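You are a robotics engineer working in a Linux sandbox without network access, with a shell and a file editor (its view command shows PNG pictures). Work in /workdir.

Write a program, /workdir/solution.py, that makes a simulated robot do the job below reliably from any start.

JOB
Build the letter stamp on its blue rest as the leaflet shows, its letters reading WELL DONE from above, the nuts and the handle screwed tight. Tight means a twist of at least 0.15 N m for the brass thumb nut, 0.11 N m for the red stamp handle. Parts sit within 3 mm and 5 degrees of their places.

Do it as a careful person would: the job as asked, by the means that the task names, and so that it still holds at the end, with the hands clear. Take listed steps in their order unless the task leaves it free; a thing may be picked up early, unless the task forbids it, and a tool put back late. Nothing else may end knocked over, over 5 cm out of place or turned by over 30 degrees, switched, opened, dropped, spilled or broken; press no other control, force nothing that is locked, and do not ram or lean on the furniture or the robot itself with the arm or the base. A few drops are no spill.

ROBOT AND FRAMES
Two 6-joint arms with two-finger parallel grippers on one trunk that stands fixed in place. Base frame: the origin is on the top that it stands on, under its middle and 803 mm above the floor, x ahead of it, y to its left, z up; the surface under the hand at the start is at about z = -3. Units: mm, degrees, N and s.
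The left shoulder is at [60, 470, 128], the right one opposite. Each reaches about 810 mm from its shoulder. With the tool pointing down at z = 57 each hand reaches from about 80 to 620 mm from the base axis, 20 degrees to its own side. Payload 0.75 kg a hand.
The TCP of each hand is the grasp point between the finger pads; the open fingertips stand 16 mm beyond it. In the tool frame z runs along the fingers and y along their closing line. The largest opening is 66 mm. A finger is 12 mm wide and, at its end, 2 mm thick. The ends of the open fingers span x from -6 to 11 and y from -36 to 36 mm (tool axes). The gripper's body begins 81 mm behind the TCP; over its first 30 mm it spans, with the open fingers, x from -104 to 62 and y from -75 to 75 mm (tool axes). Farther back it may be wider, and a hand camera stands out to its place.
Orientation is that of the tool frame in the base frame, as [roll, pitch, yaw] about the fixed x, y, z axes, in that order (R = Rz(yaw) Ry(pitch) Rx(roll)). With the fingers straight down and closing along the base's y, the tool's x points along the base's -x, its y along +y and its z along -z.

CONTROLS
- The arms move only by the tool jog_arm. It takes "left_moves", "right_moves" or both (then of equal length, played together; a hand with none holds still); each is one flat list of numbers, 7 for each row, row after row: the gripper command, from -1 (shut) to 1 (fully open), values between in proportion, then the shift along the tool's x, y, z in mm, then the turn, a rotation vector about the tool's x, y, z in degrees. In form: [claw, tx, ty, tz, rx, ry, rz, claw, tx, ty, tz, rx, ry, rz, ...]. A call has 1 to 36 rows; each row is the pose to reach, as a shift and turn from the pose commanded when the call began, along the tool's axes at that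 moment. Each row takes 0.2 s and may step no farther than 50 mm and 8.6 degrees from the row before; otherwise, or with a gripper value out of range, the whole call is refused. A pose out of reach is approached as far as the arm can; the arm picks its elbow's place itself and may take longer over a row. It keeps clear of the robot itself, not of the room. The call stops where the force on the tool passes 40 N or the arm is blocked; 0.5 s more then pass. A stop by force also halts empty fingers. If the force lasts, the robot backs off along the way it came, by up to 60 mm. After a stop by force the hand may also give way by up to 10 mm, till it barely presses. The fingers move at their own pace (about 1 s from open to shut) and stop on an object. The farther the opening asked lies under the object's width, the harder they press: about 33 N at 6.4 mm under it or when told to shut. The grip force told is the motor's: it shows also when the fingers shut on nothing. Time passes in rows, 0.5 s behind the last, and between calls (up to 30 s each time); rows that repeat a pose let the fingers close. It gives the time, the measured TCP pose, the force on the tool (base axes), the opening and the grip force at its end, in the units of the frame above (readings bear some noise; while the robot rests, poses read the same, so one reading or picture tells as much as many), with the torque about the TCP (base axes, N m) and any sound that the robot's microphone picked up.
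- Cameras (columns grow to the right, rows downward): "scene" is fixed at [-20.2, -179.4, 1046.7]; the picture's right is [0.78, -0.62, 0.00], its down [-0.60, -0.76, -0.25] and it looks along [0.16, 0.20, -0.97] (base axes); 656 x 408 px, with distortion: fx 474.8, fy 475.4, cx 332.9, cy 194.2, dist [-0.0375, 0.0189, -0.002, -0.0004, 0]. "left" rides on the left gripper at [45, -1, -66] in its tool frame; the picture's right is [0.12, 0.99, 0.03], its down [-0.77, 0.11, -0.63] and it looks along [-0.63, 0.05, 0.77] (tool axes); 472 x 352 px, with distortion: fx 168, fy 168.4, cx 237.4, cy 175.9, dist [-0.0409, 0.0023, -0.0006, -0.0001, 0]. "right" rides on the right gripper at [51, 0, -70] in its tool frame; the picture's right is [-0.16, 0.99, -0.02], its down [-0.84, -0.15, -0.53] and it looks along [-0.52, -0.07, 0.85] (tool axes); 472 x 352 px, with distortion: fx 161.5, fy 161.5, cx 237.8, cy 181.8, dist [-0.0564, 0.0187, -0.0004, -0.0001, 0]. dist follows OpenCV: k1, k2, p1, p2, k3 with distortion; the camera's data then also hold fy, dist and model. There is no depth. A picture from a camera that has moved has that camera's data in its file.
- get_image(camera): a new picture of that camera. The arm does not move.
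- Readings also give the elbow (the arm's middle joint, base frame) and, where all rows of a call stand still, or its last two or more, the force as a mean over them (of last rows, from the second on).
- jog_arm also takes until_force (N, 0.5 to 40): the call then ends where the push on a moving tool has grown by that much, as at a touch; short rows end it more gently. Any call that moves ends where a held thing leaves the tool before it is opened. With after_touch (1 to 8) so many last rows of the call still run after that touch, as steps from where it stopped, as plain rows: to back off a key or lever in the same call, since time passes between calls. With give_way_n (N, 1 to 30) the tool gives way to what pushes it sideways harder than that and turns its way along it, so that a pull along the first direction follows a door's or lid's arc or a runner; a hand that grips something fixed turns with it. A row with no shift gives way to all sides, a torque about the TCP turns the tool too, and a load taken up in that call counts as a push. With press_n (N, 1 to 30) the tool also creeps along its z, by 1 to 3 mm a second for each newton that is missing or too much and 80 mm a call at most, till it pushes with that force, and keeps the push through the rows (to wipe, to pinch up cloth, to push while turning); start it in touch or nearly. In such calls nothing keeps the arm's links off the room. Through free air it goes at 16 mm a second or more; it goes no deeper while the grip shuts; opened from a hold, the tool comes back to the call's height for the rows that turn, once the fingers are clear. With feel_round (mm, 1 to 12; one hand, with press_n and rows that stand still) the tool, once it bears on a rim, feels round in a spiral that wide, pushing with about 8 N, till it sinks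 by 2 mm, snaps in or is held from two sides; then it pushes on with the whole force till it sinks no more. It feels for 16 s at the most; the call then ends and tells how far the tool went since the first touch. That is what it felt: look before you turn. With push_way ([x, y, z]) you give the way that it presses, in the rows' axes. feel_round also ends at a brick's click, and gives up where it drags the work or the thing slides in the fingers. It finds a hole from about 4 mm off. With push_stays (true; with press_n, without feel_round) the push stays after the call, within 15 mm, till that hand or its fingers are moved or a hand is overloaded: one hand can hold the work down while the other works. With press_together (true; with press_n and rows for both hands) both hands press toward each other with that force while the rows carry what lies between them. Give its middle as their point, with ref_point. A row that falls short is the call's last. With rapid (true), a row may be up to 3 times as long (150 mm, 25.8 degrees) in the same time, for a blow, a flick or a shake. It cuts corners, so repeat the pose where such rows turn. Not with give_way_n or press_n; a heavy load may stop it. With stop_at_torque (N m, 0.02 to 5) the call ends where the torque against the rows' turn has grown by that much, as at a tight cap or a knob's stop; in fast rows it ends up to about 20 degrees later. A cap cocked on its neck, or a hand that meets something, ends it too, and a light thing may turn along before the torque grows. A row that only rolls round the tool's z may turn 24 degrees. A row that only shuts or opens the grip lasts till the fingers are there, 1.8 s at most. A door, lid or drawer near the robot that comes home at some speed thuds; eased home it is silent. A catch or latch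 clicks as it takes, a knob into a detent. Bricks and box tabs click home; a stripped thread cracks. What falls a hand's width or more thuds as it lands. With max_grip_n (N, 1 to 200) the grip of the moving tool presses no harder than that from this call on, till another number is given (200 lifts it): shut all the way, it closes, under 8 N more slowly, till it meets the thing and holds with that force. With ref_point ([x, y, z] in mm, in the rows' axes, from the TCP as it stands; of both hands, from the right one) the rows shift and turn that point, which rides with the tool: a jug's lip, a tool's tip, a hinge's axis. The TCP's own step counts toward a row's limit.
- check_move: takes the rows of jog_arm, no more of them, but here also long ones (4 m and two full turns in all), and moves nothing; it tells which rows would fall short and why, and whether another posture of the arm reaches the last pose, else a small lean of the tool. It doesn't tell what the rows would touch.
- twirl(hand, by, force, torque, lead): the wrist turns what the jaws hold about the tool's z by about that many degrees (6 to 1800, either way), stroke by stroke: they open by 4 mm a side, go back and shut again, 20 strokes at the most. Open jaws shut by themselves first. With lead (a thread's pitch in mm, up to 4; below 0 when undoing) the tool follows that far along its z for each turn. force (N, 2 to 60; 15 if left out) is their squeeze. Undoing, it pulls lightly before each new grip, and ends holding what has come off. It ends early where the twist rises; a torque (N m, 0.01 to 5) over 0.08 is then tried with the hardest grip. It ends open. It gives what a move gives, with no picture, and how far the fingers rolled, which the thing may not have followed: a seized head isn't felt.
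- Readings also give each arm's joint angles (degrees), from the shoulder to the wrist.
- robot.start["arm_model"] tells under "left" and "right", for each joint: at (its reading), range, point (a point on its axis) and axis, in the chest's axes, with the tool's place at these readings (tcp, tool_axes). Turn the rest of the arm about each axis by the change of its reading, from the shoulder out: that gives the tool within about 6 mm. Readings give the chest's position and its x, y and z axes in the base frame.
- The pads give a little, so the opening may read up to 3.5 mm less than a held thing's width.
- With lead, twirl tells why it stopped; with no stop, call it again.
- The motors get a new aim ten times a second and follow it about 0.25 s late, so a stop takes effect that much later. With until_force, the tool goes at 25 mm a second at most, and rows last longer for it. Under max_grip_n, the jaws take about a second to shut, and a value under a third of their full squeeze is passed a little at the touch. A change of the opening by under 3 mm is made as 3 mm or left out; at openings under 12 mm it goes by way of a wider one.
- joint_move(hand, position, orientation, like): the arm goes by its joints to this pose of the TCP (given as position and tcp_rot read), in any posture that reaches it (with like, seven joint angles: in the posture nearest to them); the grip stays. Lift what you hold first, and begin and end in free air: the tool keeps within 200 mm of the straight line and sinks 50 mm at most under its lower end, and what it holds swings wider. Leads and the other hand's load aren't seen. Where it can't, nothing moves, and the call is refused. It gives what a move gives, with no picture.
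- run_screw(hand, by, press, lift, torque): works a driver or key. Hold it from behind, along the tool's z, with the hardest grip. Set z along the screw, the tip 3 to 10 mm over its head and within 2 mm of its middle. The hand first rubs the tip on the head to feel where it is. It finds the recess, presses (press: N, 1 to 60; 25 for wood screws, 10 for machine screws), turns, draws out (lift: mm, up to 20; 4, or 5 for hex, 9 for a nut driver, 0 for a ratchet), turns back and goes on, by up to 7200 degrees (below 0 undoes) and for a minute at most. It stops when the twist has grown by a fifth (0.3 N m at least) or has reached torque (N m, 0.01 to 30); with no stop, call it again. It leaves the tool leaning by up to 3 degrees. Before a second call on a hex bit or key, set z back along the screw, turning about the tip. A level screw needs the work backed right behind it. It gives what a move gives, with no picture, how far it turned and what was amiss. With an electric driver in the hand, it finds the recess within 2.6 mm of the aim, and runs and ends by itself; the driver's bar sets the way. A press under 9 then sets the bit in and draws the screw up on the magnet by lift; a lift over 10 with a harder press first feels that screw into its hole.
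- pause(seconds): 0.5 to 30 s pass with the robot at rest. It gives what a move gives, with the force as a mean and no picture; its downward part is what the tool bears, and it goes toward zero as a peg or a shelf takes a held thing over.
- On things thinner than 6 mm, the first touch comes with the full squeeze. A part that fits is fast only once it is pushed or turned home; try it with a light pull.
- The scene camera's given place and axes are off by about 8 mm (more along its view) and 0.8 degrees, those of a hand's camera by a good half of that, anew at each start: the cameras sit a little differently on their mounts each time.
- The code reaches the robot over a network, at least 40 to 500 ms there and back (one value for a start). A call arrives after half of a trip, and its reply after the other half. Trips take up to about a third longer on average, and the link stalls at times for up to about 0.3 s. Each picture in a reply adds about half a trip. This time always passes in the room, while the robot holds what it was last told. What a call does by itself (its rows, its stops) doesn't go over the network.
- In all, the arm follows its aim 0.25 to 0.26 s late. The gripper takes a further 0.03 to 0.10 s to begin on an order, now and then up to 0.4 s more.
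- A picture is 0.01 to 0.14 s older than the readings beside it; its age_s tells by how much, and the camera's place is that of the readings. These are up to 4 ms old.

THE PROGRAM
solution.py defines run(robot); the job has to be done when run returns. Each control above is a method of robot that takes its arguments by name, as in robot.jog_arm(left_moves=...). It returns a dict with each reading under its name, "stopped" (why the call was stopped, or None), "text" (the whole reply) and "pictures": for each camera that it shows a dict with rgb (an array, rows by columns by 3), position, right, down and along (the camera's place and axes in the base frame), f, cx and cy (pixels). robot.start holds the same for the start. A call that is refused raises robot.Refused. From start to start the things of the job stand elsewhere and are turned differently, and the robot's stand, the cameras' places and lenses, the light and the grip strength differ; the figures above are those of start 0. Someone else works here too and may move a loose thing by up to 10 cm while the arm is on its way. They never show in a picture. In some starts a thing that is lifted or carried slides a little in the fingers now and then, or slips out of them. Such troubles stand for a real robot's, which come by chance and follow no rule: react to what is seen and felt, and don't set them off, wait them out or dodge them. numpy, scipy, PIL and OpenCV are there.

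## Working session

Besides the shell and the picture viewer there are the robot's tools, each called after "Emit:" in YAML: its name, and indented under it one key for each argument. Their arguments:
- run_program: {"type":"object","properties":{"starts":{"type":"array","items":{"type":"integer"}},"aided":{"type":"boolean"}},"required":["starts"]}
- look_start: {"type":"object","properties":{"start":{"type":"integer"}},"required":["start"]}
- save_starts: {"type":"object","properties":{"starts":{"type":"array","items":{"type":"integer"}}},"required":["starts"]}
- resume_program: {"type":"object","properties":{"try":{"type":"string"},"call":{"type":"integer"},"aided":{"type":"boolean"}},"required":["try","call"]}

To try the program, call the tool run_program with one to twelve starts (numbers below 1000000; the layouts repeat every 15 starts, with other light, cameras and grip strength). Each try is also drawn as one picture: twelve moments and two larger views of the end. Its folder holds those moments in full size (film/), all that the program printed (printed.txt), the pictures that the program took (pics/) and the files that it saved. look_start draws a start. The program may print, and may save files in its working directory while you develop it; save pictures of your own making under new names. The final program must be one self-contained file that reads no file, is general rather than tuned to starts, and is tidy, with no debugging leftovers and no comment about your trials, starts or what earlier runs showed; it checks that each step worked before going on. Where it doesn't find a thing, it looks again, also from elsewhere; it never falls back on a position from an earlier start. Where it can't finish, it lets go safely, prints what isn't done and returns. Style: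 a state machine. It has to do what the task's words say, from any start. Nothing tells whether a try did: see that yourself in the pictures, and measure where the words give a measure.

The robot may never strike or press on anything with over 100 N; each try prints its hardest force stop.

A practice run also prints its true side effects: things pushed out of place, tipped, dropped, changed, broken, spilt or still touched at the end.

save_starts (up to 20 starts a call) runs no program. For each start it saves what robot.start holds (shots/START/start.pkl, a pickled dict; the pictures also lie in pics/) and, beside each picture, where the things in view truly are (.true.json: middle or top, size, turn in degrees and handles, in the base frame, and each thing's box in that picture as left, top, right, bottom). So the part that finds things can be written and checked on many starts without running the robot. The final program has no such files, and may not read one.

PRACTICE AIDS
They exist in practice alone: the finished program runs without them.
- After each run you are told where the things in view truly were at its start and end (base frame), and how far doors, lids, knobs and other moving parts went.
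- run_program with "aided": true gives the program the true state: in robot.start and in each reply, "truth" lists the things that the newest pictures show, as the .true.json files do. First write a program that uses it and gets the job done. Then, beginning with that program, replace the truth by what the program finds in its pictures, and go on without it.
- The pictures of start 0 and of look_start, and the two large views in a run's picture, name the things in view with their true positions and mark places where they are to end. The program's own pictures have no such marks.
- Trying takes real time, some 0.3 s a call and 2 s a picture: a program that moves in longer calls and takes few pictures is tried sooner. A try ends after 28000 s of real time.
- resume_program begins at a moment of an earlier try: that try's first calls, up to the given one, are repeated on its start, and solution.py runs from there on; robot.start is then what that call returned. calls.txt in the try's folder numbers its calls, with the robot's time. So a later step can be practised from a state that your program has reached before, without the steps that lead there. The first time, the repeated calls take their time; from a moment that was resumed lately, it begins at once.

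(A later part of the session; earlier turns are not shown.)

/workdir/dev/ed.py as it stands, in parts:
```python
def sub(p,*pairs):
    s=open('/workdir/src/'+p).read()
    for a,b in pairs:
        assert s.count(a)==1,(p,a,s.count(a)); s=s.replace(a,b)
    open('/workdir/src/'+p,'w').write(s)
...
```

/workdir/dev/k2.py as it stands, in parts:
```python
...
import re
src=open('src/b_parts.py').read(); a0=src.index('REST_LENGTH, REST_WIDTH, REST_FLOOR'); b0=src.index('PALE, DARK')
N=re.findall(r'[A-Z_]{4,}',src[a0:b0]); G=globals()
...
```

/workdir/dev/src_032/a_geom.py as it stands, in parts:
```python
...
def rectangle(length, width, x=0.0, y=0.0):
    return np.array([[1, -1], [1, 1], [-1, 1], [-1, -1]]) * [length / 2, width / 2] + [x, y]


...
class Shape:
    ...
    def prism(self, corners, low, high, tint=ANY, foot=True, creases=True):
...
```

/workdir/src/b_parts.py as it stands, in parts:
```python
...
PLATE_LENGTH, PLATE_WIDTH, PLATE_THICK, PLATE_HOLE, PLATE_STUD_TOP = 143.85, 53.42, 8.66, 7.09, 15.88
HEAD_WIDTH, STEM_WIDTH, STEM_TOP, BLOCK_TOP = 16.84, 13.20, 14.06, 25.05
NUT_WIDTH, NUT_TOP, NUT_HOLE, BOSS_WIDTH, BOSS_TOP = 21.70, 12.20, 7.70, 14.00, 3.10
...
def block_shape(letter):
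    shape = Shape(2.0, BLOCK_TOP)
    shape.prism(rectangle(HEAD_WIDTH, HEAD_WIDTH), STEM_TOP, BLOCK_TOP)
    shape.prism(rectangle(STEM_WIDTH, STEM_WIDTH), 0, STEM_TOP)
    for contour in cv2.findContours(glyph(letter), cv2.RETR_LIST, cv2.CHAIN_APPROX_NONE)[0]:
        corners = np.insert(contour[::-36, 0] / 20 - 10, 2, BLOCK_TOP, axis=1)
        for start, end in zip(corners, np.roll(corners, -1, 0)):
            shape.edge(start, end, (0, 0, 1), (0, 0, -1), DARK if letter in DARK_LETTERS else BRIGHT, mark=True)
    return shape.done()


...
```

```bash
cd /workdir && cat src/j_job.py
```

```text
# ----------------------------------------------------------------- the job

PATIENCE = 8
ELBOW_ROOM = 132.0
SLOW, BRISK = 7.5, 15.0
SNUG = 0.1
WRIST_FRICTION = 0.04
ASKEW, FALLEN = 6.0, 25.0
LEAN_BACK, LEAN_AHEAD = -52.0, 36.0


class Job(Bench):
    """The state machine: each state does one step and returns the next state."""

    def __init__(self, robot):
        super().__init__(robot)
        self.part, self.yaw = self.rest, 0.0

    def run(self, state):
        while state:
            try:
                state = state()
            except (Trouble, self.robot.Refused, ValueError, cv2.error) as trouble:
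                print("%s: %s" % (self.part.name, trouble))
                self.part.troubles += 1
                way_out = {self.give_up: self.finish, self.finish: None}
                state = way_out.get(state, self.recover if self.part.troubles < PATIENCE else self.give_up)
        missing = [part.name for part in self.steps if not part.done]
        print("Not done: %s." % ", ".join(missing) if missing else "The stamp is built.")

    def get_bearings(self):
        """Both hands look at the rest from several sides, which shows how their readings err."""
        self.use(None)
        self.find(self.rest)
        for side in ("right", "left"):
            self.use(side)
            missed, self.hand.claw = 0, 1.0
            for height, yaw in ((150, 0), (60, 10), (105, 70), (75, -60)):
                goal = self.vantage(self.rest.pose()[:3, 3], height + 50 * self.frame.placed, yaw_of(self.rest.pose()) + 90 + yaw)
                goal[0, 3] = max(goal[0, 3], 125)
                self.hand.travel(goal, 60)
                missed += len(self.look(self.rest))
                if missed > 1:
                    self.rest.lose()
                    raise Trouble("the rest is no longer where it stood")
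        return self.make_room if norm(self.rest.pose()[:2, 3]) < ELBOW_ROOM and not self.frame.placed else self.choose

    def make_room(self):
        """Draw the rest a little way from the trunk, end by end, so that a hand can turn above it."""
        rest, middle = self.rest, (LEDGE_FROM + LEDGE_TO + WALL_THICK) / 2
        spot = rest.pose()[:2, 3]
        goal = flat(*unit(spot) * min(ELBOW_ROOM + 8 - norm(spot), 38)) @ rest.pose()
        grips = [flat(end * middle * rest.scale(), 0, REST_FLOOR + 2 + TIP, 90) @ DOWN @ flat(x=-3) for end in (-1, 1)]
        for _ in range(8):
            ways = [(goal @ grip - rest.pose() @ grip)[:2, 3] @ unit(spot) for grip in grips]
            if np.mean(ways) < 6 and max(ways) < 10:
                break
            self.use(rest.side)
            grip, hand = grips[np.argmax(ways)], self.hand
            hand.open_to(42)
            hand.travel(flat(z=25) @ rest.pose() @ grip, 70)
            self.look(rest)
            hand.move(rest.pose() @ grip, step=5, free=False)
            hand.open_to(0)
            hand.move(flat(*unit(spot) * min(max(ways) + 12, 32)) @ hand.pose(), step=4, free=False)
            hand.open_to(42)
            self.find(rest)
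        return self.choose

    def choose(self):
        waiting = [part for part in self.steps if not part.done]
        if not waiting:
            return self.check_stamp
        for self.part in waiting:
            if not self.part.known and (self.part is waiting[0] or not self.part.letter):
                self.find(self.part)
        part = self.part = waiting[0]
        if not part.placed and part.found_in_place():
            part.put_in_place()
        return self.grasp if not part.placed else self.screw if part.torque else self.choose

    def place_yaw(self, grip):
        """The yaw in its place at which the part, held by this grip, suits the wrist; and the wrist's angle."""
        part = self.part
        reached = [(yaw, self.hand.angles_for(part.target() @ flat(yaw=yaw) @ grip)) for yaw in part.turns]
        best = 155 * SIDES[self.hand.side] if part.torque else 0
        return min(((yaw, 999 if angles is None else angles[5]) for yaw, angles in reached), key=lambda pair: abs(pair[1] - best))

    def choose_grip(self):
        """The tool's pose on the part that keeps the fingers clear of other parts and the wrist off its limits."""
        part, fingers = self.part, finger_shape(self.part.opening)
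        others = np.vstack([apply(other.pose(), other.shape.seen_from(np.array([0, 0, 1e3]))[0] * other.scale())
                            for other in self.parts if other.known and other is not part])

        def cost(grip, own):
            goal = part.pose() @ grip
            angles = self.hand.angles_for(goal)
            if angles is None:
                return np.inf
            wrist = max(abs(angles[5]) - 5, 0 if part.torque or abs(grip[1, 1]) < 0.5 else abs(self.place_yaw(grip)[1]))
            failed = sum((goal[:3, 1] @ other[:3, 1] + 0.1) ** 4 * (norm(goal[:3, 3] - other[:3, 3]) < 10) for other in part.failed_grips)
            gap = min(fingers.gap(apply(inv(goal), others)), 4)
            return own + (wrist / 100) ** 6 + 6 * self.hand.cramped(angles) + 30 * failed - 3 * gap

        return min(part.grips(), key=lambda option: cost(*option))[0]

    def grasp(self):
        part = self.part
        y = part.pose()[1, 3]
        self.use(part.side if abs(y) < 140 else "left" if y > 0 else "right")
        if tilt_of(part.pose()) > FALLEN:
            self.close_on(self.fallen_grip, part.width + 8)
            return self.set_down
        grip = self.choose_grip()
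        self.close_on(lambda: part.pose() @ grip, part.opening)
        return self.set_down if part.letter and abs(grip[1, 1]) < 0.5 else self.carry

    def close_on(self, grip, opening):
        """Take hold of the part; grip gives the tool's pose on it, as it is now believed to lie."""
        part, hand = self.part, self.hand
        part.failed_grips.append(grip())
        hand.claw = 2 * min(opening / WIDEST, 1) - 1
        hand.travel(flat(z=25) @ grip())
        if self.look(part):
            raise Trouble("it is no longer where it lay")
        if norm((grip() - hand.pose())[:2, 3]) > 1.5:
            hand.move(flat(z=15) @ grip())
        for _ in range(2):
            hand.move(grip(), step=5 if part.hint is None else 2, free=False)
            self.look(part)
            if abs(inv(grip()) @ hand.pose())[:3, 3].max() < 3:
                break
        else:
            raise Trouble("the fingers did not get down beside it")
        hand.open_to(0, max_grip_n=200)
        if not self.holds():
            raise Trouble("the fingers did not close on it")
        part.failed_grips.pop()
        held = pose((inv(hand.pose()) @ part.pose())[:3, 3] * (1, 0, 1), (inv(grip()) @ part.pose())[:3, :3])
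        part.put(hand, (0, 0, 0), held, (0.5, 0.15, 0.5, 0.2, 0.3, 8 if part.torque else 0.3))

    def spare_spot(self):
        """A pose on the bare table beyond the rest, on the hand's side, where the hand has room to lean."""
        side = SIDES[self.hand.side]
        return self.table.pose() @ flat(self.rest.pose()[0, 3] + 100 if self.rest.known else 280, 135 * side, 0, -90 * side)

    def fallen_grip(self):
        """The tool's pose across the head of a fallen part; it leans toward the head where there is room."""
        head, spare = self.part.point(z=self.part.tip + PINCH), self.spare_spot()
        roomy = norm((head - spare)[:2, 3]) < 45 and head[:3, 2] @ spare[:3, 0] > 0.85
        yaw = np.degrees(np.arctan2(head[1, 2], head[0, 2]))
        height = spare[2, 3] + self.part.width / 2 + 1.5 if roomy else max(head[2, 3], spare[2, 3] + BOARD_TOP + PINCH + 1.5)
        aside = 3 * ((self.part.troubles + 1) % 3 - 1) * (not roomy)
        return flat(*head[:2, 3], height, yaw) @ leaning(LEAN_AHEAD * roomy) @ DOWN @ flat(-PAD_MIDDLE, aside, PINCH - TIP)

    def set_down(self):
        """Put the held part on the spare spot, as nearly upright as the hand can lean, to take it afresh."""
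        part, hand = self.part, self.hand
        if self.is_fast():
            return self.screw
        held, spare = DOWN @ inv(hand.pose()) @ part.pose(), self.spare_spot()
        lean = leaning(np.clip(wrap(-np.degrees(np.arctan2(held[0, 2], held[2, 2])) + 90) - 90, LEAN_BACK, LEAN_AHEAD))
        goal = spare @ flat(z=-apply(lean @ held, part.shape.rows[:, :3] * part.scale())[:, 2].min()) @ lean @ DOWN
        hand.travel(flat(z=25) @ goal)
        hand.move(goal, step=4, free=False)
        hand.open_to(part.opening)
        part.lose()
        hand.lift(50, step=15)
        part.set_downs += 1
        if part.set_downs > 3:
            raise Trouble("it had to be set down once more")
        return self.choose

    def holds(self):
        hand = self.hand
        return abs(hand.opening - self.part.width * self.part.scale()) < 2.5 and hand.reply[hand.side + "_grasp_force"] > 3

    def over_place(self, rise, aside=(0, 0)):
        """The tool's pose that puts the held part so high above its place."""
        return self.part.target() @ flat(*aside, rise, self.yaw) @ inv(self.part.pose()) @ self.hand.pose()

    def watch(self):
        """Look at the held part and at the stamp; tells whether the stamp is where it was."""
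        missing = self.look(self.part, *self.stamp())
        if not self.holds():
            raise Trouble("it slipped out of the fingers")
        return not set(self.stamp()) <= set(missing)

    def carry(self):
        part, hand = self.part, self.hand
        if self.is_fast():
            return self.screw
        hand.lift(25, step=12)
        if not self.holds():
            raise Trouble("it slipped out of the fingers")
        self.yaw = self.place_yaw(inv(part.pose()) @ hand.pose())[0]
        goal = self.over_place(part.entry + 35)
        if part.large:  # It would hide its place, so the hand first stops beside it.
            beside = [goal @ flat(y=way) for way in range(-100, 101, 20)]
            goal = max(beside, key=lambda aside: (hand.angles_for(flat(x=15) @ aside) is not None, aside[0, 3]))
        hand.travel(goal)
        if not self.watch():
            self.rest.lose()
            raise Trouble("the rest is no longer where it stood")
        if part.large:
            hand.move(self.over_place(part.entry + 20))
        askew = part.torque and tilt_of(DOWN @ inv(hand.pose()) @ part.pose()) > ASKEW and part.set_downs < 3
        return self.set_down if askew else self.seat

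    def seat(self):
        """Lower the part onto its place, in a widening spiral of tries, until it sinks in."""
        part = self.part
        entry = part.entry * part.scale()
        for attempt in range(12):
            height = self.touch(0.5 * np.sqrt(max(attempt - 1, 0)) * np.array([np.cos(2.4 * attempt), np.sin(2.4 * attempt)]))
            if not part.torque and height < entry - part.sink / 2:
                return self.push_home
            if part.torque and self.thread_takes():
                return self.screw
        raise Trouble("it does not go into its place")

    def touch(self, aside):
        """Lower the held part so far beside its place; tells how high above the place it stops."""
        part, hand = self.part, self.hand
        entry = part.entry * part.scale()
        hand.move(self.over_place(entry + 7, aside), step=15)
        self.watch()
        for rise in (3.5, 3, 2.5):
            hand.move(self.over_place(entry + rise, aside), step=15)
            if norm(part.off_place()[:2] - aside) < max(part.play[0], 0.6):
                break
        hand.move(self.over_place(entry - 4, aside), step=2, free=False)
        return self.height_after_touch()

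    def jostle(self):
        """After a touch, the held part and the stamp may have shifted a little."""
        for part in self.stamp() + [self.part]:
            part.stir(0.6 if part.placed else 0.05)

    def height_after_touch(self):
        self.jostle()
        self.watch()
        return self.part.off_place()[2]

    def run_down(self, rate, axis=PAD_MIDDLE):
        """Turn the held part as far as the wrist goes; tells whether it ran freely."""
        hand = self.hand
        wrist = hand.angles[5]
        hand.swing(WRIST_LIMIT - 5 + wrist * SIDES[hand.side], rate, axis, stop_at_torque=SNUG)
        self.part.rise -= THREAD_PITCH * abs(hand.angles[5] - wrist) / 360
        return not hand.reply["stopped"]

    def thread_takes(self):
        """Give the part a first turn; if that does not put it on its thread, wind the wrist back above it."""
        part, hand = self.part, self.hand
        wrist = hand.angles[5]
        self.run_down(SLOW, (inv(hand.pose()) @ part.pose())[0, 3])
        self.height_after_touch()
        if part.off_thread() < 0.2 or self.is_fast():
            return True
        hand.lift(part.entry + 8 - part.off_place()[2])
        hand.twist(-abs(hand.angles[5] - wrist))
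        return False

    def is_fast(self):
        """Whether the held part is caught on its thread, so that the plate follows a light tug."""
        part, hand = self.part, self.hand
        if not part.at_thread():
            return False
        self.look()
        start, held, top = hand.pose(), part.pose(), self.plate.point(z=PLATE_THICK)
        spots = apply(top, np.mgrid[-74:75:2, -28:29:2, :1].reshape(3, -1).T * part.scale())
        before = self.view.colours(spots, self.stack)
        hand.move(pose(top[:3, :3] @ np.r_[np.copysign(4, part.off_place()[:2]), 1.5]) @ start, step=3, free=False)
        self.look()
        if_free, if_fast = (norm(self.view.colours(spots + way, self.stack) - before) for way in (0, (part.pose() - held)[:3, 3]))
        if np.nansum(if_fast ** 2 - 1.5 * if_free ** 2) > 0:
            return False
        hand.move(start, step=3, free=False)
        self.rest.stir(0.3)
        self.height_after_touch()
        return True

    def push_home(self):
        for depth in (1.5, 2.5, 3.5):
            self.hand.move(self.over_place(-depth), step=4, free=False)
            if self.height_after_touch() < depth:
                return self.release
        raise Trouble("it sticks on its way down")

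    def regrip(self, force):
        """Take a fresh grip on the part on its thread, with the wrist wound back."""
        part, hand = self.part, self.hand
        hand.open_to(part.parting)
        self.jostle()
        part.put_in_place()
        grip = flat(z=max(part.rise, 0) - 1) @ part.grip(0)
        yaw, wrist = self.place_yaw(grip)
        grip = flat(yaw=yaw) @ grip
        if norm((inv(part.target() @ grip) @ hand.pose())[:3, 3]) > 12:
            hand.travel(flat(z=18) @ part.target() @ grip)
        else:
            hand.twist((hand.angles[5] - wrist) * SIDES[hand.side])
        if part in self.look(*self.stamp(), part):
            part.lose()
            raise Trouble("it is not on its thread")
        goal = part.target() @ flat(*part.off_place()[:2]) @ grip
        for tolerance in (1.0, 1.3, 1.6):
            if norm((inv(goal) @ hand.pose())[:3, 3]) > tolerance:
                hand.move(goal, step=5)
        hand.open_to(0, max_grip_n=force)
        if not self.holds():
            raise Trouble("the fingers did not close on it")

    def screw(self):
        part = self.part
        self.regrip(14)
        free = self.run_down(BRISK if part.rise > 2.3 * THREAD_PITCH else SLOW)
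        return self.screw if free and part.rise > -THREAD_PITCH else self.tighten

    def tighten(self):
        """Twist on by notches with the hardest grip, until the torque is well above what is asked."""
        part, hand = self.part, self.hand
        peaks = []
        while len(peaks) < 8 and not part.tight:
            self.regrip(200)
            torques = [0.0, 0.0]
            while len(torques) < 14 and not part.tight:
                hand.twist(part.notch)
                torques.append(hand.torque() - WRIST_FRICTION)
                part.tight = np.mean(torques[-3:]) > part.torque + 0.055 or torques[-1] > part.torque + 0.1
            peaks.append(np.convolve(torques, (0.5, 0.5)).max())
            part.tight |= sum(peak > part.torque + 0.025 for peak in peaks) > 2  # The grip gives no more.
            if peaks[-1] < SNUG / 2 and part.rise > -3 * THREAD_PITCH:
                return self.screw
        if not part.tight:
            raise Trouble("it takes only %.2f N m" % max(peaks))
        part.rise = 0.0
        return self.centre if part is self.handle else self.release

    def tighten_again(self):
        """Drawing down the second nut has levelled the plate under the first."""
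        self.part = self.nuts[0]
        self.part.tight = False
        return self.tighten

    def centre(self):
        """The frame has some play on its ledges: slide the stamp to their middle by its handle."""
        for _ in range(4):
            self.frame.stir()
            self.look(*self.stamp())
            way = (self.frame.target() - self.frame.pose())[:2, 3]
            if norm(way) < 1.3:
                break
            self.hand.move(flat(*way) @ self.hand.pose(), free=False)
        return self.release

    def release(self):
        part, hand = self.part, self.hand
        hand.open_to(part.parting)
        self.jostle()
        part.put_in_place()
        hand.lift(45, step=20)
        if part in self.look(*self.stamp(), part) and not part.tight:
            part.lose()
            raise Trouble("it did not stay in its place")
        if part.letter and all(block.placed for block in self.blocks):
            return self.check_letters
        return self.tighten_again if part is self.nuts[1] else self.choose

    def check_letters(self):
        """Before the plate covers them, each letter has to be seen upright in its slot."""
        doubtful = self.blocks
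        for x, yaw in ((0, 0), (-25, 30), (25, -30)):
            if doubtful and self.go_over(self.frame.point(x)[:2, 3], 100, yaw_of(self.frame.pose()) + 90 + yaw, "left"):
                missing = self.look(*self.stamp(), *doubtful)
                doubtful = [block for block in doubtful
                            if block in missing or read_letter(self.view, block, block.pose())[1:] != (block.letter, 0)]
        for self.part in doubtful:
            self.part.lose()
        if doubtful:
            raise Trouble("it is not upright in its slot")
        return self.choose

    def check_stamp(self):
        """Measure from two sides how far the parts on top sit from their places."""
        parts = [self.frame, self.plate, *self.nuts, self.handle]
        for part in parts:
            self.belief.loosen(part, (1, 1, 1, 0.5, 0.5, 1))
        unseen = set(parts)
        for yaw in (-35, 35):
            if self.go_over(self.rest.pose()[:2, 3], 125, yaw_of(self.rest.pose()) + 90 + yaw, "right"):
                unseen &= set(self.look(*self.stamp(), self.handle))
        self.part = self.handle
        if norm(self.frame.off_place()[:2]) > 2.4 and self.handle.troubles < PATIENCE:
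            self.handle.troubles += 3
            self.regrip(200)
            return self.centre
        for part in parts:
            aside, height = norm(part.off_place()[:2]), part.off_place()[2]
            if part in unseen or max(aside, height) > 3 or tilt_of(part.pose()) > 5:
                print("The %s does not seem to sit right in its place." % part.name)
        return self.finish

    def recover(self):
        part = self.part
        hand = self.hand = self.holder() or self.hand
        if part.carrier is hand and self.holds():
            if not self.rest.known:
                self.find(self.rest)
            self.use(hand.side)
            return self.carry if part.troubles % 2 else self.set_down
        if part.known and part.base and not part.placed:
            part.lose()
        hand.open_to(max(part.parting, hand.opening), max_grip_n=200)
        hand.travel(flat(z=max(TRAVEL_HEIGHT - hand.pose()[2, 3], 0)) @ hand.pose())
        return self.choose if self.rest.known else self.get_bearings

    def give_up(self):
        """Set down what is still held."""
        self.hand = self.holder() or self.hand
        if self.part.carrier is self.hand and self.holds():
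            self.part.set_downs = 0
            self.set_down()
        return self.finish

    def finish(self):
        self.hand.open_to(max(self.part.parting, self.hand.opening))
        self.use(None)


def run(robot):
    job = Job(robot)
    job.run(job.get_bearings)
```

```bash
cd /workdir && cat dev/ev.py dev/evall.sh dev/spy.py dev/build.py dev/ed.py; ls runs | tail -20
```

```text
# ev.py [-v] runs... : runs the recorded events through the present estimator
exec(open('/workdir/dev/rec.py').read())
import collections,os
exec(os.environ.get('X',''))
def truth_pose(part,T):
    c=part.pose()[:2,3]; ts=where(part.name,T)
    if not ts: return None
    t=min(ts,key=lambda t:norm(t['centre'][:2]-c))
    if norm(t['centre'][:2]-c)>25: return None
    return t
def evaluate(run,verbose=False,stop=None):
    d=sorted(glob.glob(f'/workdir/runs/{run}*'))[0]; L=pickle.load(open(d+'/log.pkl','rb')); EV=pickle.load(open(d+'/trace.pkl','rb'))
    class R:
        start=L[0][2]
        def get_image(s,camera): p=L[R.i][2]['pictures'][camera]; return {'pictures':{camera:dict(p,rgb=cv2.imdecode(p['rgb'],1))}}
    j=Job(R()); F=[]; old=Fit.__init__; S=collections.defaultdict(list); FITS=[]; out=[]; last={}
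    def init(f,*a): old(f,*a); F.append(f)
    Fit.__init__=init
    for n,e in enumerate(EV):
        if e[0]=='take': j.hands[e[1]].take(L[e[2]][2]); j.hands[e[1]].reply=L[e[2]][2]
        elif e[0]=='put':
            p=j.parts[e[1]]; c=j.table if e[2]=='table' else j.hands[e[2]] if isinstance(e[2],str) else j.parts[e[2]]; off=e[4]
            if isinstance(c,Hand): off=pose((inv(c.pose())@p.pose())[:3,3]*(1,0,1),off[:3,:3])
            p.put(c,e[3],off,e[5]); last[p]=e
        elif e[0]=='place': p=j.parts[e[1]]; p.rise=e[2]; p.put_in_place()
        elif e[0]=='jostle': j.part=j.parts[e[1]]; j.jostle(*e[2:])
        elif e[0]=='found':
            p=j.parts[e[1]]; fit=Fit(j.view,p)
            if not fit.count: continue
            if not p.large: fit.floor[6]=4
            if tilt_of(p.pose())<1: j.belief.loosen(p,(30,30,0,0,0,10))
            fit.accept()
        elif e[0]=='look':
            if e[2]>=len(L) or L[e[2]][0]!='get_image' or (stop and e[2]>stop): break
            for p,k in zip(j.parts,e[5]):
                if not k: p.carrier=None
            j.hand=j.hands[e[1]]; R.i=e[2]; p=j.part=j.parts[e[4]]; F.clear(); ps=[j.parts[k] for k in e[3]]
            if 0 in e[3] and len(ps)>1: ps=list(dict.fromkeys(ps[:e[3].index(0)]+j.stamp()+[x for x in ps if x is p or not(j.plate.placed and x in(j.frame,j.plate))]))
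            miss=j.look(*ps); T=[t for t in L[e[2]][2].get('truth',[]) if 'yaw' in t]
            s='%d %s '%(e[2],e[6][:12])+' '.join('%s:%d/%.2f/%.1f'%(f.thing.name[-1] if 'letter' in f.thing.name else f.thing.name[:2],f.count,f.support,f.surprise) for f in F if f.count and f.thing.name!='fingers')
            for f in {f.thing:f for f in F[::-1] if f.count}.values(): S[f.thing.name[:2]].append((f.support,f.surprise,f.thing in miss))
            for f in F:
                if f.count: FITS.append((e[2],f.thing.name+str(id(f.thing)),np.float16(f.edges.pixels),np.float16(f.weights/f.edges.trust)))
            if miss: s+=' MISSING '+','.join(m.name for m in miss)
            if p.base and p.known and p.base.known and norm(p.off_place())<60 and p in ps:
                s+=' off %s'%p.off_place().round(1); a,b=truth_pose(p,T),truth_pose(p.base,T)
                if a and b:
                    B=flat(*b['centre'][:2],0,b['yaw']+180*(abs(wrap(b['yaw']-yaw_of(p.base.pose())))>90))
                    true=apply(inv(B),a['centre'])[:2]-np.array(p.home[:2])*p.scale(); s+=' true %s'%true.round(1)
                    if not p.placed or p.large: S['e_'+p.name[:2]].append((norm(true-p.off_place()[:2]),))
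            if j.frame.placed and j.rest in ps:
                a,b=truth_pose(j.frame,T),truth_pose(j.rest,T)
                if a and b: x=norm(np.subtract(a['centre'],b['centre'])[:2]-(j.frame.pose()-j.rest.pose())[:2,3]); S['e_onrest'].append((x,)); s+=' fr %.1f'%x
            out.append(s+' s=%.3f'%p.scale())
    Fit.__init__=old; open(d+'/ev.txt','w').write('\n'.join(out)+'\n'); pickle.dump(FITS,open(d+'/evfits.pkl','wb'))
    print(run[-2:],*['%s %.2f/%.1f/%d'%(k,*np.mean(S[k],0)[:2],np.sum(S[k],0)[2]) for k in('re','fr','st','pl','le','nu','ha') if S[k]],'|',*['%s %.1f/%.1f'%(k[2:],np.mean(S[k]),np.max(S[k])) for k in sorted(S) if k[0]=='e'],'s=%.3f'%j.rest.scale())
    return j
if __name__=='__main__':
    for a in sys.argv[1:]: evaluate(a.split(':')[0],stop=int(a.split(':')[1]) if ':' in a else None)
export OMP_NUM_THREADS=1
python /workdir/dev/ev.py 024_start20 024_start21 032_start29 > /tmp/e1 2>&1 &
python /workdir/dev/ev.py 024_start22 032_start34:498 032_start38:530 > /tmp/e2 2>&1; wait; cat /tmp/e1 /tmp/e2
import pickle,traceback,time as _time
np.set_printoptions(suppress=True,precision=1,linewidth=200)
WALL=[0,0];LOG=[];TXT=[''];J=[None];TRUTH=[[]]
def say(*a): TXT.append(' '.join(str(x) for x in a))
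def add(*a): TXT[-1]+=' '+' '.join(str(x) for x in a)
def fm(v,p=1): return '('+' '.join('%.*f'%(p,x) for x in v)+')'
class Spy:
    def __init__(s,robot): s.r=robot; s.start=robot.start; s.Refused=robot.Refused; LOG.append(('start',{},robot.start))
    def __getattr__(s,n):
        def f(**k):
            t=_time.time(); r=getattr(s.r,n)(**k); q=dict(r); WALL[n=='get_image']+=_time.time()-t
            if n!='get_image': q.pop('pictures',0)
            else:
                q['pictures']={c:dict(p,rgb=cv2.imencode('.png',np.asarray(p['rgb'],np.uint8))[1]) for c,p in r['pictures'].items()}; TRUTH[0]=r.get('truth',[])
            LOG.append((n,k,q))
            x={a[:30]:str(r[a])[:80] for a in r if not a.startswith(('stopped in','stops so','left_','right_','chest','clock','text','pictures','truth')) and 'joints allow' not in a and r[a]}
            if x: say('   #',len(LOG)-1,x)
            return r
        return f
def wrapm(cls,name,after=None,before=None):
    old=getattr(cls,name)
    def new(s,*a,**k):
        if before: before(s,*a,**k)
        r=old(s,*a,**k)
        if after: after(s,r,*a,**k)
        return r
    new.__name__=name; setattr(cls,name,new)
FITS=[]
def _fit(f,r,view,thing):
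    if f.count and (thing.name!='fingers' or f.support<.6 or f.surprise>3): add('%s:%d/%.2f/%.1f'%(thing.name[-1] if 'letter' in thing.name else thing.name[:2],f.count,f.support,f.surprise)+('m%.1f'%f.marks if f.marks<.6 else ''))
    if f.count: FITS.append((len(LOG)-1,thing.name,np.float16(f.edges.pixels),np.float16(f.weights/f.edges.trust)))
wrapm(Fit,'__init__',_fit)
def _look(j,r,*p):
    o=j.part
    if r: add('MISSING',[x.name for x in r])
    if o.carrier is j.hand: add('hand',fm(six_of(inv(j.hand.pose()@DOWN)@o.pose())[:3]),'%.1f'%tilt_of(inv(j.hand.pose()@DOWN)@o.pose()))
    if o.known and o.base and o.base.known and norm(o.off_place())<60: add('off',fm(o.off_place()))
    if j.stack in p: add('fz',fm(j.belief[j.frame][2:5]))
wrapm(Bench,'look',_look,lambda j,*p:say(' look',len(LOG)))
wrapm(Hand,'move',lambda h,r,*g,**k:say('  go',len(LOG)-1,h.side[0],fm(h.pose()[:3,3],0),'err',fm(h.pose()[:3,3]-g[-1][:3,3]),'%.1f'%norm(turn_of(inv(g[-1])@h.pose())),'F',fm(h.reply[h.side+'_ft_force'],0),'j7 %.0f'%h.angles[5]))
for _n in('twist','swing'): wrapm(Hand,_n,lambda h,r,by,*a,**k:say('  twist',len(LOG)-1,'%.0f'%by,'j7 %.1f'%h.angles[5],'M %.2f lag %.1f'%(h.torque(),six_of(inv(h.read)@h.aim)[5]),'w',h.opening,'F',fm(h.reply[h.side+'_ft_force'],0),fm(h.pose()[:3,3]-J[0].part.target()[:3,3])))
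wrapm(Hand,'open_to',lambda h,r,w,**k:say('  claw',len(LOG)-1,'%.0f'%w,h.opening,h.reply[h.side+'_grasp_force']))
wrapm(Bench,'guesses',lambda j,r,p,*a,**k:add('| guess',*['%.2f@%d,%d'%(g[0],*g[1][:2,3]) for g in r[:3]]))
wrapm(Bench,'find',lambda j,r,p:say('FOUND',p.name,fm(p.pose()[:3,3]),'%.0f'%yaw_of(p.pose()),'tilt %.0f'%tilt_of(p.pose())),lambda j,p:say('FIND',p.name))
for _n in('get_bearings','grasp','carry','seat','screw','tighten','push_home','make_room','centre','check_letters','check_stamp','release','recover','finish','give_up','set_down'):
    if hasattr(Job,_n): wrapm(Job,_n,None,lambda j,_n=_n:say(_n.upper(),j.part.name,'t=%.0f'%(j.hand or j.hands['left']).reply['clock'],'s=%.3f'%j.part.scale()))
wrapm(Job,'is_fast',lambda j,r:j.part.torque and say('  is_fast',r))
_print=print
def print(*a): say('!!',*a); _print(len(LOG)-1,*a)
RESUME=None; FIRST='choose'
class Pk(pickle.Pickler):
    def persistent_id(s,o):
        if isinstance(o,Spy): return 'robot'
        if isinstance(o,View): return 'none'
        if isinstance(o,type) and o.__module__==Job.__module__: return o.__name__
def _snap(j):
    if SNAP: Pk(open(SNAP+'/state%d.pkl'%(len(LOG)-1),'wb')).dump(j); say('SNAP',len(LOG)-1)
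SNAP='.'; wrapm(Job,'choose',None,_snap)
def begin(spy):
    if RESUME:
        class Un(pickle.Unpickler):
            def persistent_load(s,n): return spy if n=='robot' else None if n=='none' else globals()[n]
        J[0]=Un(open(RESUME,'rb')).load(); LOG.extend([('skip',{},{})]*int(RESUME.split('state')[-1][:-4]))
        fresh=Rest(Belief())
        for b in J[0].blocks: b.shape=block_shape(b.letter)
        for p in J[0].parts:
            for k,v in fresh.__dict__.items(): p.__dict__.setdefault(k,v)
        J[0].run(getattr(J[0],FIRST))
    else: J[0]=Job(spy); J[0].run(J[0].get_bearings)
def run(robot):
    t0=_time.time()
    try: begin(Spy(robot))
    except BaseException: say(traceback.format_exc()); _print(traceback.format_exc()[-500:])
    finally:
        _print('calls',len(LOG),'pics',sum(x[0]=='get_image' for x in LOG),fm(WALL,0),'real %.0f cpu %.0f'%(_time.time()-t0,_time.process_time()))
        pickle.dump(LOG,open('log.pkl','wb')); pickle.dump(EV,open('trace.pkl','wb')); pickle.dump(FITS,open('fits.pkl','wb')); open('say.txt','w').write('\n'.join(TXT)+'\n')
wrapm(Job,'choose_grip',lambda j,g:say('  grip yaw %.0f lean %.0f cramped %.0f'%(yaw_of(g@DOWN),tilt_of(g@DOWN),j.hand.cramped(j.hand.angles_for(j.part.pose()@g)))))

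EV=[]; _depth=[0]
def _idx(p):
    j=J[0]; return p.side if isinstance(p,Hand) else 'table' if p is j.table else j.parts.index(j.plate if p is j.stack else p)
def _hook(cls,name,ev,quiet=False):
    old=getattr(cls,name)
    def new(s,*a,**k):
        if not _depth[0] and J[0]: EV.append(ev(s,*a,**k))
        _depth[0]+=quiet
        try: return old(s,*a,**k)
        finally: _depth[0]-=quiet
    new.__name__=name; setattr(cls,name,new)
import sys
_hook(Arm,'take',lambda h,r:('take',h.side,len(LOG)-1))
_hook(Bench,'look',lambda j,*p:('look',j.hand.side,len(LOG),[_idx(x) for x in p],_idx(j.part),[x.carrier is not None for x in j.parts],sys._getframe(2).f_code.co_name+'<'+sys._getframe(3).f_code.co_name),True)
_hook(Part,'put',lambda p,c,seat,off,sp:('put',_idx(p),_idx(c),seat,off,sp))
_hook(Part,'put_in_place',lambda p:('place',_idx(p),p.rise),True)
_hook(Job,'jostle',lambda j,*a:('jostle',_idx(j.part),*a),True)
_hook(Fit,'accept',lambda f:('found',_idx(f.thing),f.placed))
_COL=[]
def _col(v,r,*a):
    _COL.append(r)
    if len(_COL)==3:
        a,b=norm(_COL[1]-_COL[0]),norm(_COL[2]-_COL[0]); ok=np.isfinite(a+b); say('  tug n',ok.sum(),'free %.2f fast %.2f'%(a[ok].mean(),b[ok].mean())); _COL.clear()
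wrapm(View,'colours',_col)
import sys,glob
s=''.join(open(f).read() for f in sorted(glob.glob('/workdir/src/[a-z]_*.py')))
for f in sys.argv[1:]:
    if ':' in f: s+='\nRESUME=%r\n'%glob.glob('/workdir/runs/%s*/state%s.pkl'%tuple(f.split(':')))[0]
    else: s+='\n\n'+open('/workdir/dev/'+f+'.py').read()
open('/workdir/solution.py','w').write(s); compile(s,'s','exec'); print(len(s.splitlines()),'lines')
def sub(p,*pairs):
    s=open('/workdir/src/'+p).read()
    for a,b in pairs:
        assert s.count(a)==1,(p,a,s.count(a)); s=s.replace(a,b)
    open('/workdir/src/'+p,'w').write(s)
def cut(p,a,b,new=''):
    s=open('/workdir/src/'+p).read(); i=s.index(a); j=s.index(b,i+1) if b else len(s); old=s[i:j]
    open('/workdir/src/'+p,'w').write(s[:i]+new+s[j:]); return old
025_start26
026_start23
027_start23
028_start23
029_start23
030_start23
031_start23
032_start29
032_start34
032_start38
033_start29
034_start29
035_start44
035_start49
036_start49
037_start49
038_start49
039_start51
039_start53
039_start56
```

```bash
cd /workdir && cat > /tmp/e.py <<'E'
exec(open('/workdir/dev/ed.py').read())
sub('b_parts.py',("HEAD_WIDTH, STEM_WIDTH, STEM_TOP, BLOCK_TOP = 16.84, 13.20, 14.06, 25.05","HEAD_WIDTH, STEM_WIDTH, SOLE_TOP, STEM_TOP, BLOCK_TOP = 16.84, 13.20, 3.00, 14.06, 25.05"),
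("    shape.prism(rectangle(STEM_WIDTH, STEM_WIDTH), 0, STEM_TOP)\n","    shape.prism(rectangle(STEM_WIDTH, STEM_WIDTH), SOLE_TOP, STEM_TOP)\n"))
E
python /tmp/e.py; python dev/build.py; cat dev/rec.py | head -30; export OMP_NUM_THREADS=1
for h in 0.01 2 3 4 5; do echo h=$h; (X="SOLE_TOP=$h" python dev/ev.py 039_start53:420 > /tmp/e1 2>&1 & X="SOLE_TOP=$h" python dev/ev.py 039_start51:350 > /tmp/e2 2>&1; wait; cat /tmp/e1 /tmp/e2); done
```

```text
1817 lines
exec(open('/workdir/dev/lib.py').read())
def load_job(f):
    class Un(pickle.Unpickler):
        def persistent_load(s,n): return None if n in('robot','none') else globals()[n]
    j=Un(open(f,'rb')).load()
    for b in j.blocks: b.shape=block_shape(b.letter)
    return j
def records(pat,tags):
    for d in sorted(sum((glob.glob(f'/workdir/runs/{p}*') for p in pat.split(',')),[])):
        L=pickle.load(open(d+'/log.pkl','rb'))
        for i,tag,spot in pickle.load(open(d+'/rec.pkl','rb')):
            if any(tag.startswith(t) for t in tags):
                j=load_job(d+'/state%d.pkl'%i); n,k,r=L[i]; p=r['pictures'][k['camera']]
                j.view=View(j.hand,dict(p,rgb=cv2.imdecode(p['rgb'],1)),j.parts)
                yield d[-2:],i,tag,np.array(spot,float),j,[t for t in r['truth'] if 'yaw' in t]
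NAMES={'rest':'stamp rest','frame':'letter frame','plate':'back plate','nut':'thumb nut','handle':'stamp handle','letter W':'red letter','letter E':'yellow letter','letter L':'green letter','letter D':'blue letter','letter O':'orange letter','letter N':'purple letter'}
def where(name,T): return [t for t in T if NAMES[name] in t['name']]
def crop(j,p,h=40,z=3,fits=(),text=''):
    pic=j.view.picture; c=np.clip(np.int32(pic.project(apply(inv(j.view.camera()),p))),0,(471,351))
    a=np.pad(pic.rgb[...,::-1],((h,h),(h,h),(0,0)))[c[1]:c[1]+2*h,c[0]:c[0]+2*h]
    im=cv2.resize((255*np.clip(a/np.percentile(a,99),0,1)**.7).astype(np.uint8),None,fx=z,fy=z,interpolation=cv2.INTER_CUBIC)
    for f in fits:
        if f and f.count:
            for u,w in zip(f.edges.pixels-c+h,f.weights/f.edges.trust): cv2.circle(im,tuple(int(x) for x in np.rint((u+.5)*z-.5)),1,(0,255,0) if w>.3 else (255,0,255),-1)
    cv2.putText(im,text,(3,12),0,.42,(0,0,0),3); cv2.putText(im,text,(3,12),0,.42,(255,255,255),1); return im
h=0.01
53 re 0.67/1.9/1 fr 0.77/1.3/0 st 0.71/1.9/0 pl 0.74/1.9/0 le 0.66/1.8/0 nu 0.80/1.1/0 | fr 0.7/1.3 le 0.8/1.7 nu 1.1/1.7 onrest 0.8/1.6 pl 1.0/1.1 s=0.961
51 re 0.71/2.0/0 fr 0.83/1.4/0 st 0.62/1.8/0 pl 0.75/2.1/0 le 0.76/1.8/0 nu 0.83/1.8/0 | fr 0.4/0.7 le 0.7/1.8 nu 1.0/1.6 onrest 0.7/2.6 pl 0.8/1.3 s=0.976
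h=2
53 re 0.67/1.9/1 fr 0.76/1.3/0 st 0.71/2.0/0 pl 0.75/1.9/0 le 0.67/1.7/0 nu 0.80/1.1/0 | fr 0.7/1.3 le 0.8/1.8 nu 1.2/1.8 onrest 0.8/2.0 pl 1.0/1.1 s=0.960
51 re 0.71/2.0/0 fr 0.83/1.4/0 st 0.62/1.8/0 pl 0.75/2.1/0 le 0.77/1.7/0 nu 0.83/1.7/0 | fr 0.4/0.7 le 0.7/1.8 nu 1.0/1.6 onrest 0.7/2.6 pl 0.8/1.3 s=0.976
h=3
53 re 0.67/1.9/1 fr 0.76/1.3/0 st 0.71/1.9/0 pl 0.75/1.9/0 le 0.68/1.6/0 nu 0.80/1.1/0 | fr 0.7/1.3 le 0.8/1.7 nu 1.1/1.7 onrest 0.8/2.0 pl 1.0/1.1 s=0.961
51 re 0.71/2.0/0 fr 0.83/1.4/0 st 0.62/1.8/0 pl 0.75/2.1/0 le 0.78/1.6/0 nu 0.83/1.8/0 | fr 0.4/0.7 le 0.7/2.0 nu 1.0/1.6 onrest 0.7/2.6 pl 0.8/1.3 s=0.976
h=4
53 re 0.67/1.8/1 fr 0.76/1.3/0 st 0.71/2.0/0 pl 0.74/1.9/0 le 0.68/1.6/0 nu 0.80/1.1/0 | fr 0.7/1.3 le 0.7/1.4 nu 1.2/1.7 onrest 0.8/2.0 pl 1.0/1.1 s=0.961
51 re 0.71/2.0/0 fr 0.83/1.5/0 st 0.62/1.8/0 pl 0.75/2.1/0 le 0.78/1.7/0 nu 0.83/1.8/0 | fr 0.4/0.7 le 0.7/2.0 nu 1.0/1.6 onrest 0.7/2.6 pl 0.8/1.3 s=0.976
h=5
53 re 0.67/1.9/1 fr 0.76/1.3/0 st 0.71/1.9/0 pl 0.74/1.9/0 le 0.68/1.7/0 nu 0.80/1.1/0 | fr 0.7/1.3 le 0.7/1.2 nu 1.1/1.7 onrest 0.8/1.6 pl 1.0/1.1 s=0.962
51 re 0.71/2.0/0 fr 0.83/1.5/0 st 0.62/1.8/0 pl 0.75/2.1/0 le 0.78/1.7/0 nu 0.83/1.8/0 | fr 0.4/0.7 le 0.8/2.0 nu 1.0/1.6 onrest 0.7/2.6 pl 0.8/1.3 s=0.977
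```

```bash
cd /workdir && export OMP_NUM_THREADS=1; X="SOLE_TOP=4" python dev/ev.py 039_start53:420; grep -n "L:" runs/039_start53/ev.txt | head -50 | cut -c1-200; cat dev/show2.py dev/h1.py
```

```text
53 re 0.67/1.8/1 fr 0.76/1.3/0 st 0.71/2.0/0 pl 0.74/1.9/0 le 0.68/1.6/0 nu 0.80/1.1/0 | fr 0.7/1.3 le 0.7/1.4 nu 1.2/1.7 onrest 0.8/2.0 pl 1.0/1.1 s=0.961
58:141 close_on<gra L:74/0.65/2.8 s=0.964
59:143 close_on<gra L:85/0.59/1.7 L:86/0.57/1.1 s=0.964
60:147 watch<carry L:68/0.76/1.7 re:221/0.63/2.3 fr:229/0.83/2.2 off [-0.3  1.  48.2] true [-0.4  1.1] fr 1.1 s=0.963
61:149 watch<touch L:68/0.68/1.8 re:132/0.68/3.4 fr:193/0.80/4.6 fr:191/0.79/1.0 off [-0.5  0.8 20.3] true [-0.4  1.1] fr 0.7 s=0.964
62:154 watch<height L:68/0.62/1.5 L:67/0.62/0.9 re:114/0.70/1.3 fr:172/0.80/0.8 off [ 4.3  0.3 13.4] true [3.7 0.7] fr 0.7 s=0.963
63:156 watch<touch L:68/0.67/1.1 re:112/0.74/1.2 fr:181/0.82/0.6 off [ 4.3  0.2 18.6] true [3.7 0.7] fr 0.7 s=0.963
64:161 watch<height L:69/0.62/1.3 re:110/0.74/1.2 fr:174/0.78/0.3 off [ 3.2 -0.3 13.2] true [2.5 0.1] fr 0.7 s=0.963
65:163 watch<touch L:68/0.68/1.6 re:114/0.73/1.2 fr:186/0.82/0.8 off [ 3.3 -0.2 18.4] true [2.5 0.1] fr 0.7 s=0.963
66:168 watch<height L:67/0.65/1.2 re:112/0.72/2.3 fr:175/0.80/1.0 off [ 4.  -0.6 13. ] true [ 3.4 -0.2] fr 0.8 s=0.963
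67:170 watch<touch L:69/0.70/2.3 re:119/0.72/2.1 fr:175/0.83/2.3 off [ 3.7  1.4 19.8] true [2.8 1. ] fr 0.8 s=0.963
68:173 watch<height L:69/0.63/2.4 re:112/0.72/1.7 fr:170/0.82/0.6 off [ 3.9  0.6 13. ] true [2.8 1. ] fr 0.7 s=0.963
69:175 watch<touch L:68/0.67/2.5 re:117/0.70/1.2 fr:174/0.82/1.0 off [ 1.8  0.7 18. ] true [0.6 0.8] fr 0.7 s=0.963
70:180 watch<height L:67/0.68/1.1 re:111/0.73/1.2 fr:168/0.81/0.6 off [ 3.9  0.1 13.1] true [2.5 0.1] fr 0.8 s=0.963
71:182 watch<touch L:67/0.70/0.9 re:113/0.74/1.1 fr:182/0.81/0.7 off [ 3.8  0.1 18.2] true [2.5 0.1] fr 0.8 s=0.963
72:185 watch<height L:67/0.61/1.1 L:71/0.58/1.6 re:106/0.75/1.2 fr:172/0.80/0.7 off [ 5.6 -0.3 13.1] true [ 4.3 -0.6] fr 0.8 s=0.963
73:187 watch<touch L:67/0.73/1.3 re:115/0.69/0.9 fr:177/0.83/0.8 off [ 3.5  0.5 17.7] true [2.5 0.1] fr 0.8 s=0.963
74:192 watch<height L:67/0.60/1.3 L:67/0.59/0.7 re:117/0.69/1.4 fr:162/0.80/0.8 off [ 4.3  2.7 13.5] true [3.5 2.9] fr 0.8 s=0.963
75:194 watch<touch L:67/0.60/1.3 L:69/0.61/1.1 re:110/0.74/1.0 fr:192/0.80/0.8 off [ 3.3 -1.1 19. ] true [ 2.1 -0.8] fr 0.7 s=0.963
76:199 watch<height L:67/0.65/1.6 re:107/0.73/0.8 fr:175/0.77/0.2 off [ 2.2 -1.3 12.3] true [ 0.8 -1.4] fr 0.8 s=0.963
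77:201 watch<touch L:68/0.71/1.9 re:120/0.69/1.5 fr:183/0.82/0.6 off [ 1.7  0.6 21.1] true [0.6 0.8] fr 0.8 s=0.963
78:206 watch<height L:67/0.62/0.4 re:121/0.70/1.9 fr:175/0.81/0.7 off [ 1.8  0.8 12. ] true [0.6 0.8] fr 0.8 s=0.963
79:208 watch<touch L:68/0.63/1.8 re:124/0.68/1.5 fr:178/0.82/0.9 off [-1.6  0.6 18.7] true [-2.6  0.9] fr 0.8 s=0.963
80:212 watch<height L:57/0.62/0.5 L:62/0.54/3.4 re:118/0.69/1.3 fr:193/0.75/1.0 off [-0.1  0.4 10.1] true [-0.7  0.2] fr 0.4 s=0.963
81:214 watch<height L:43/0.62/1.3 re:117/0.64/1.0 fr:172/0.75/0.6 off [0.5 0.2 0.5] true [ 0.2 -0.1] fr 0.4 s=0.963
82:217 release<new re:208/0.63/2.7 fr:261/0.76/1.8 L:61/0.76/1.0 off [ 0.2 -0.3  0. ] true [ 0.2 -0.1] fr 0.7 s=0.964
85:224 close_on<gra L:84/0.61/1.9 L:85/0.62/0.5 s=0.964
86:226 close_on<gra L:86/0.59/2.0 L:87/0.59/1.7 s=0.963
87:230 watch<carry L:67/0.73/1.7 re:147/0.58/2.2 re:142/0.60/1.6 fr:174/0.85/1.1 off [-0.   0.5 48.1] true [0.2 0.3] fr 0.6 s=0.963
88:232 watch<touch L:65/0.64/1.3 re:99/0.68/1.5 fr:155/0.80/1.3 off [-1.2 -0.6 20.1] true [-1.1 -0.3] fr 0.6 s=0.964
89:236 watch<height L:57/0.56/1.2 L:56/0.56/1.1 re:87/0.75/3.4 fr:149/0.77/1.0 off [-0.3  0.   9.8] true [-0.2 -0.7] fr 0.7 s=0.964
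90:238 watch<height L:41/0.63/1.0 re:78/0.80/1.7 fr:137/0.75/1.1 off [ 0.4 -0.1  0.5] true [0.2 0.3] fr 0.8 s=0.963
91:241 release<new re:162/0.59/2.7 re:161/0.58/0.9 fr:179/0.82/1.0 L:62/0.71/1.8 off [ 0.5 -0.3  0.2] true [0.2 0.3] fr 1.0 s=0.963
138:363 check_letter re:424/0.53/2.4 re:420/0.53/2.0 fr:226/0.75/3.7 fr:220/0.77/2.0 W:73/0.60/3.7 W:72/0.60/3.6 E:66/0.83/1.3 L:65/0.44/2.8 L:65/0.46/1.7 L:53/0.62/1.8 L:53/0.61/1.9 D:74/0.74/3.8 D:7
import sys,pickle,cv2,glob,numpy as np,os
# show2.py run cols zoom x0 y0 x1 y1 idx...
d=sorted(glob.glob(f'/workdir/runs/{sys.argv[1]}*'))[0]
L=pickle.load(open(d+'/log.pkl','rb')); F=pickle.load(open(d+'/'+os.environ.get('F','')+'fits.pkl','rb')); cols=int(sys.argv[2]); z=float(sys.argv[3]); x0,y0,x1,y1=map(int,sys.argv[4:8]); ims=[]
for t in sys.argv[8:]:
    i=int(t.rstrip('r')); n,k,r=L[i]; p=r['pictures'][k['camera']]; a=cv2.imdecode(p['rgb'],1)[y0:y1,x0:x1,::-1].astype(float)
    im=cv2.resize((255*np.clip(a/np.percentile(a,99.5),0,1)**.8).astype(np.uint8),None,fx=z,fy=z,interpolation=cv2.INTER_CUBIC)
    if t[-1]!='r':
        for _,nm,P,W in {f[1]:f for f in F if f[0]==i}.values():
            good={'re':(255,255,0),'pl':(0,255,0),'nu':(255,255,255)}.get(nm[:2],(0,255,255)); bad={'re':(255,0,0),'pl':(0,0,255)}.get(nm[:2],(255,0,255))
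            for u,w in zip(P.astype(float)-(x0,y0),W): cv2.circle(im,tuple(int(x) for x in np.rint((u+.5)*z-.5)),1,good if w>.3 else bad,-1)
    cv2.putText(im,t,(4,14),0,.5,(255,255,255),1); ims.append(im)
while len(ims)%cols: ims.append(np.zeros_like(ims[0]))
cv2.imwrite('/workdir/v/a.png',np.vstack([np.hstack(ims[i:i+cols]) for i in range(0,len(ims),cols)]))
import pickle,glob,cv2,numpy as np,sys
# h1.py run name half zoom cols idx...
d=glob.glob('/workdir/runs/%s*'%sys.argv[1])[0]; L=pickle.load(open(d+'/log.pkl','rb')); F=pickle.load(open(d+'/'+__import__('os').environ.get('F','')+'fits.pkl','rb'))
ims=[]; h,z,cols=map(int,sys.argv[3:6])
for t in sys.argv[6:]:
    i=int(t.rstrip('r')); n,k,r=L[i]; p=r['pictures'][k['camera']]; a=cv2.imdecode(p['rgb'],1)[...,::-1].astype(float)
    f=[f for f in F if f[0]==i and sys.argv[2] in f[1]][-1]; P=f[2].astype(float); c=np.int32(P.mean(0))
    a=np.pad(a,((h,h),(h,h),(0,0)))[c[1]:c[1]+2*h,c[0]:c[0]+2*h]
    im=cv2.resize((255*np.clip(a/np.percentile(a,99),0,1)**.7).astype(np.uint8),None,fx=z,fy=z,interpolation=cv2.INTER_CUBIC)
    if t[-1]!='r':
        for u,w in zip(P-c+h,f[3]): cv2.circle(im,tuple(int(x) for x in np.rint((u+.5)*z-.5)),1,(0,255,0) if w>.3 else (255,0,255),-1)
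    cv2.putText(im,t,(4,14),0,.5,(255,255,255),1); ims.append(im)
cv2.imwrite('/workdir/v/a.png',np.vstack([np.hstack(ims[i:i+cols]) for i in range(0,len(ims),cols)]))
```

```bash
cd /workdir && F=ev python dev/h1.py 039_start53 "letter L" 28 7 3 147r 147 154 168r 168 185
```

```text
(no output)
```

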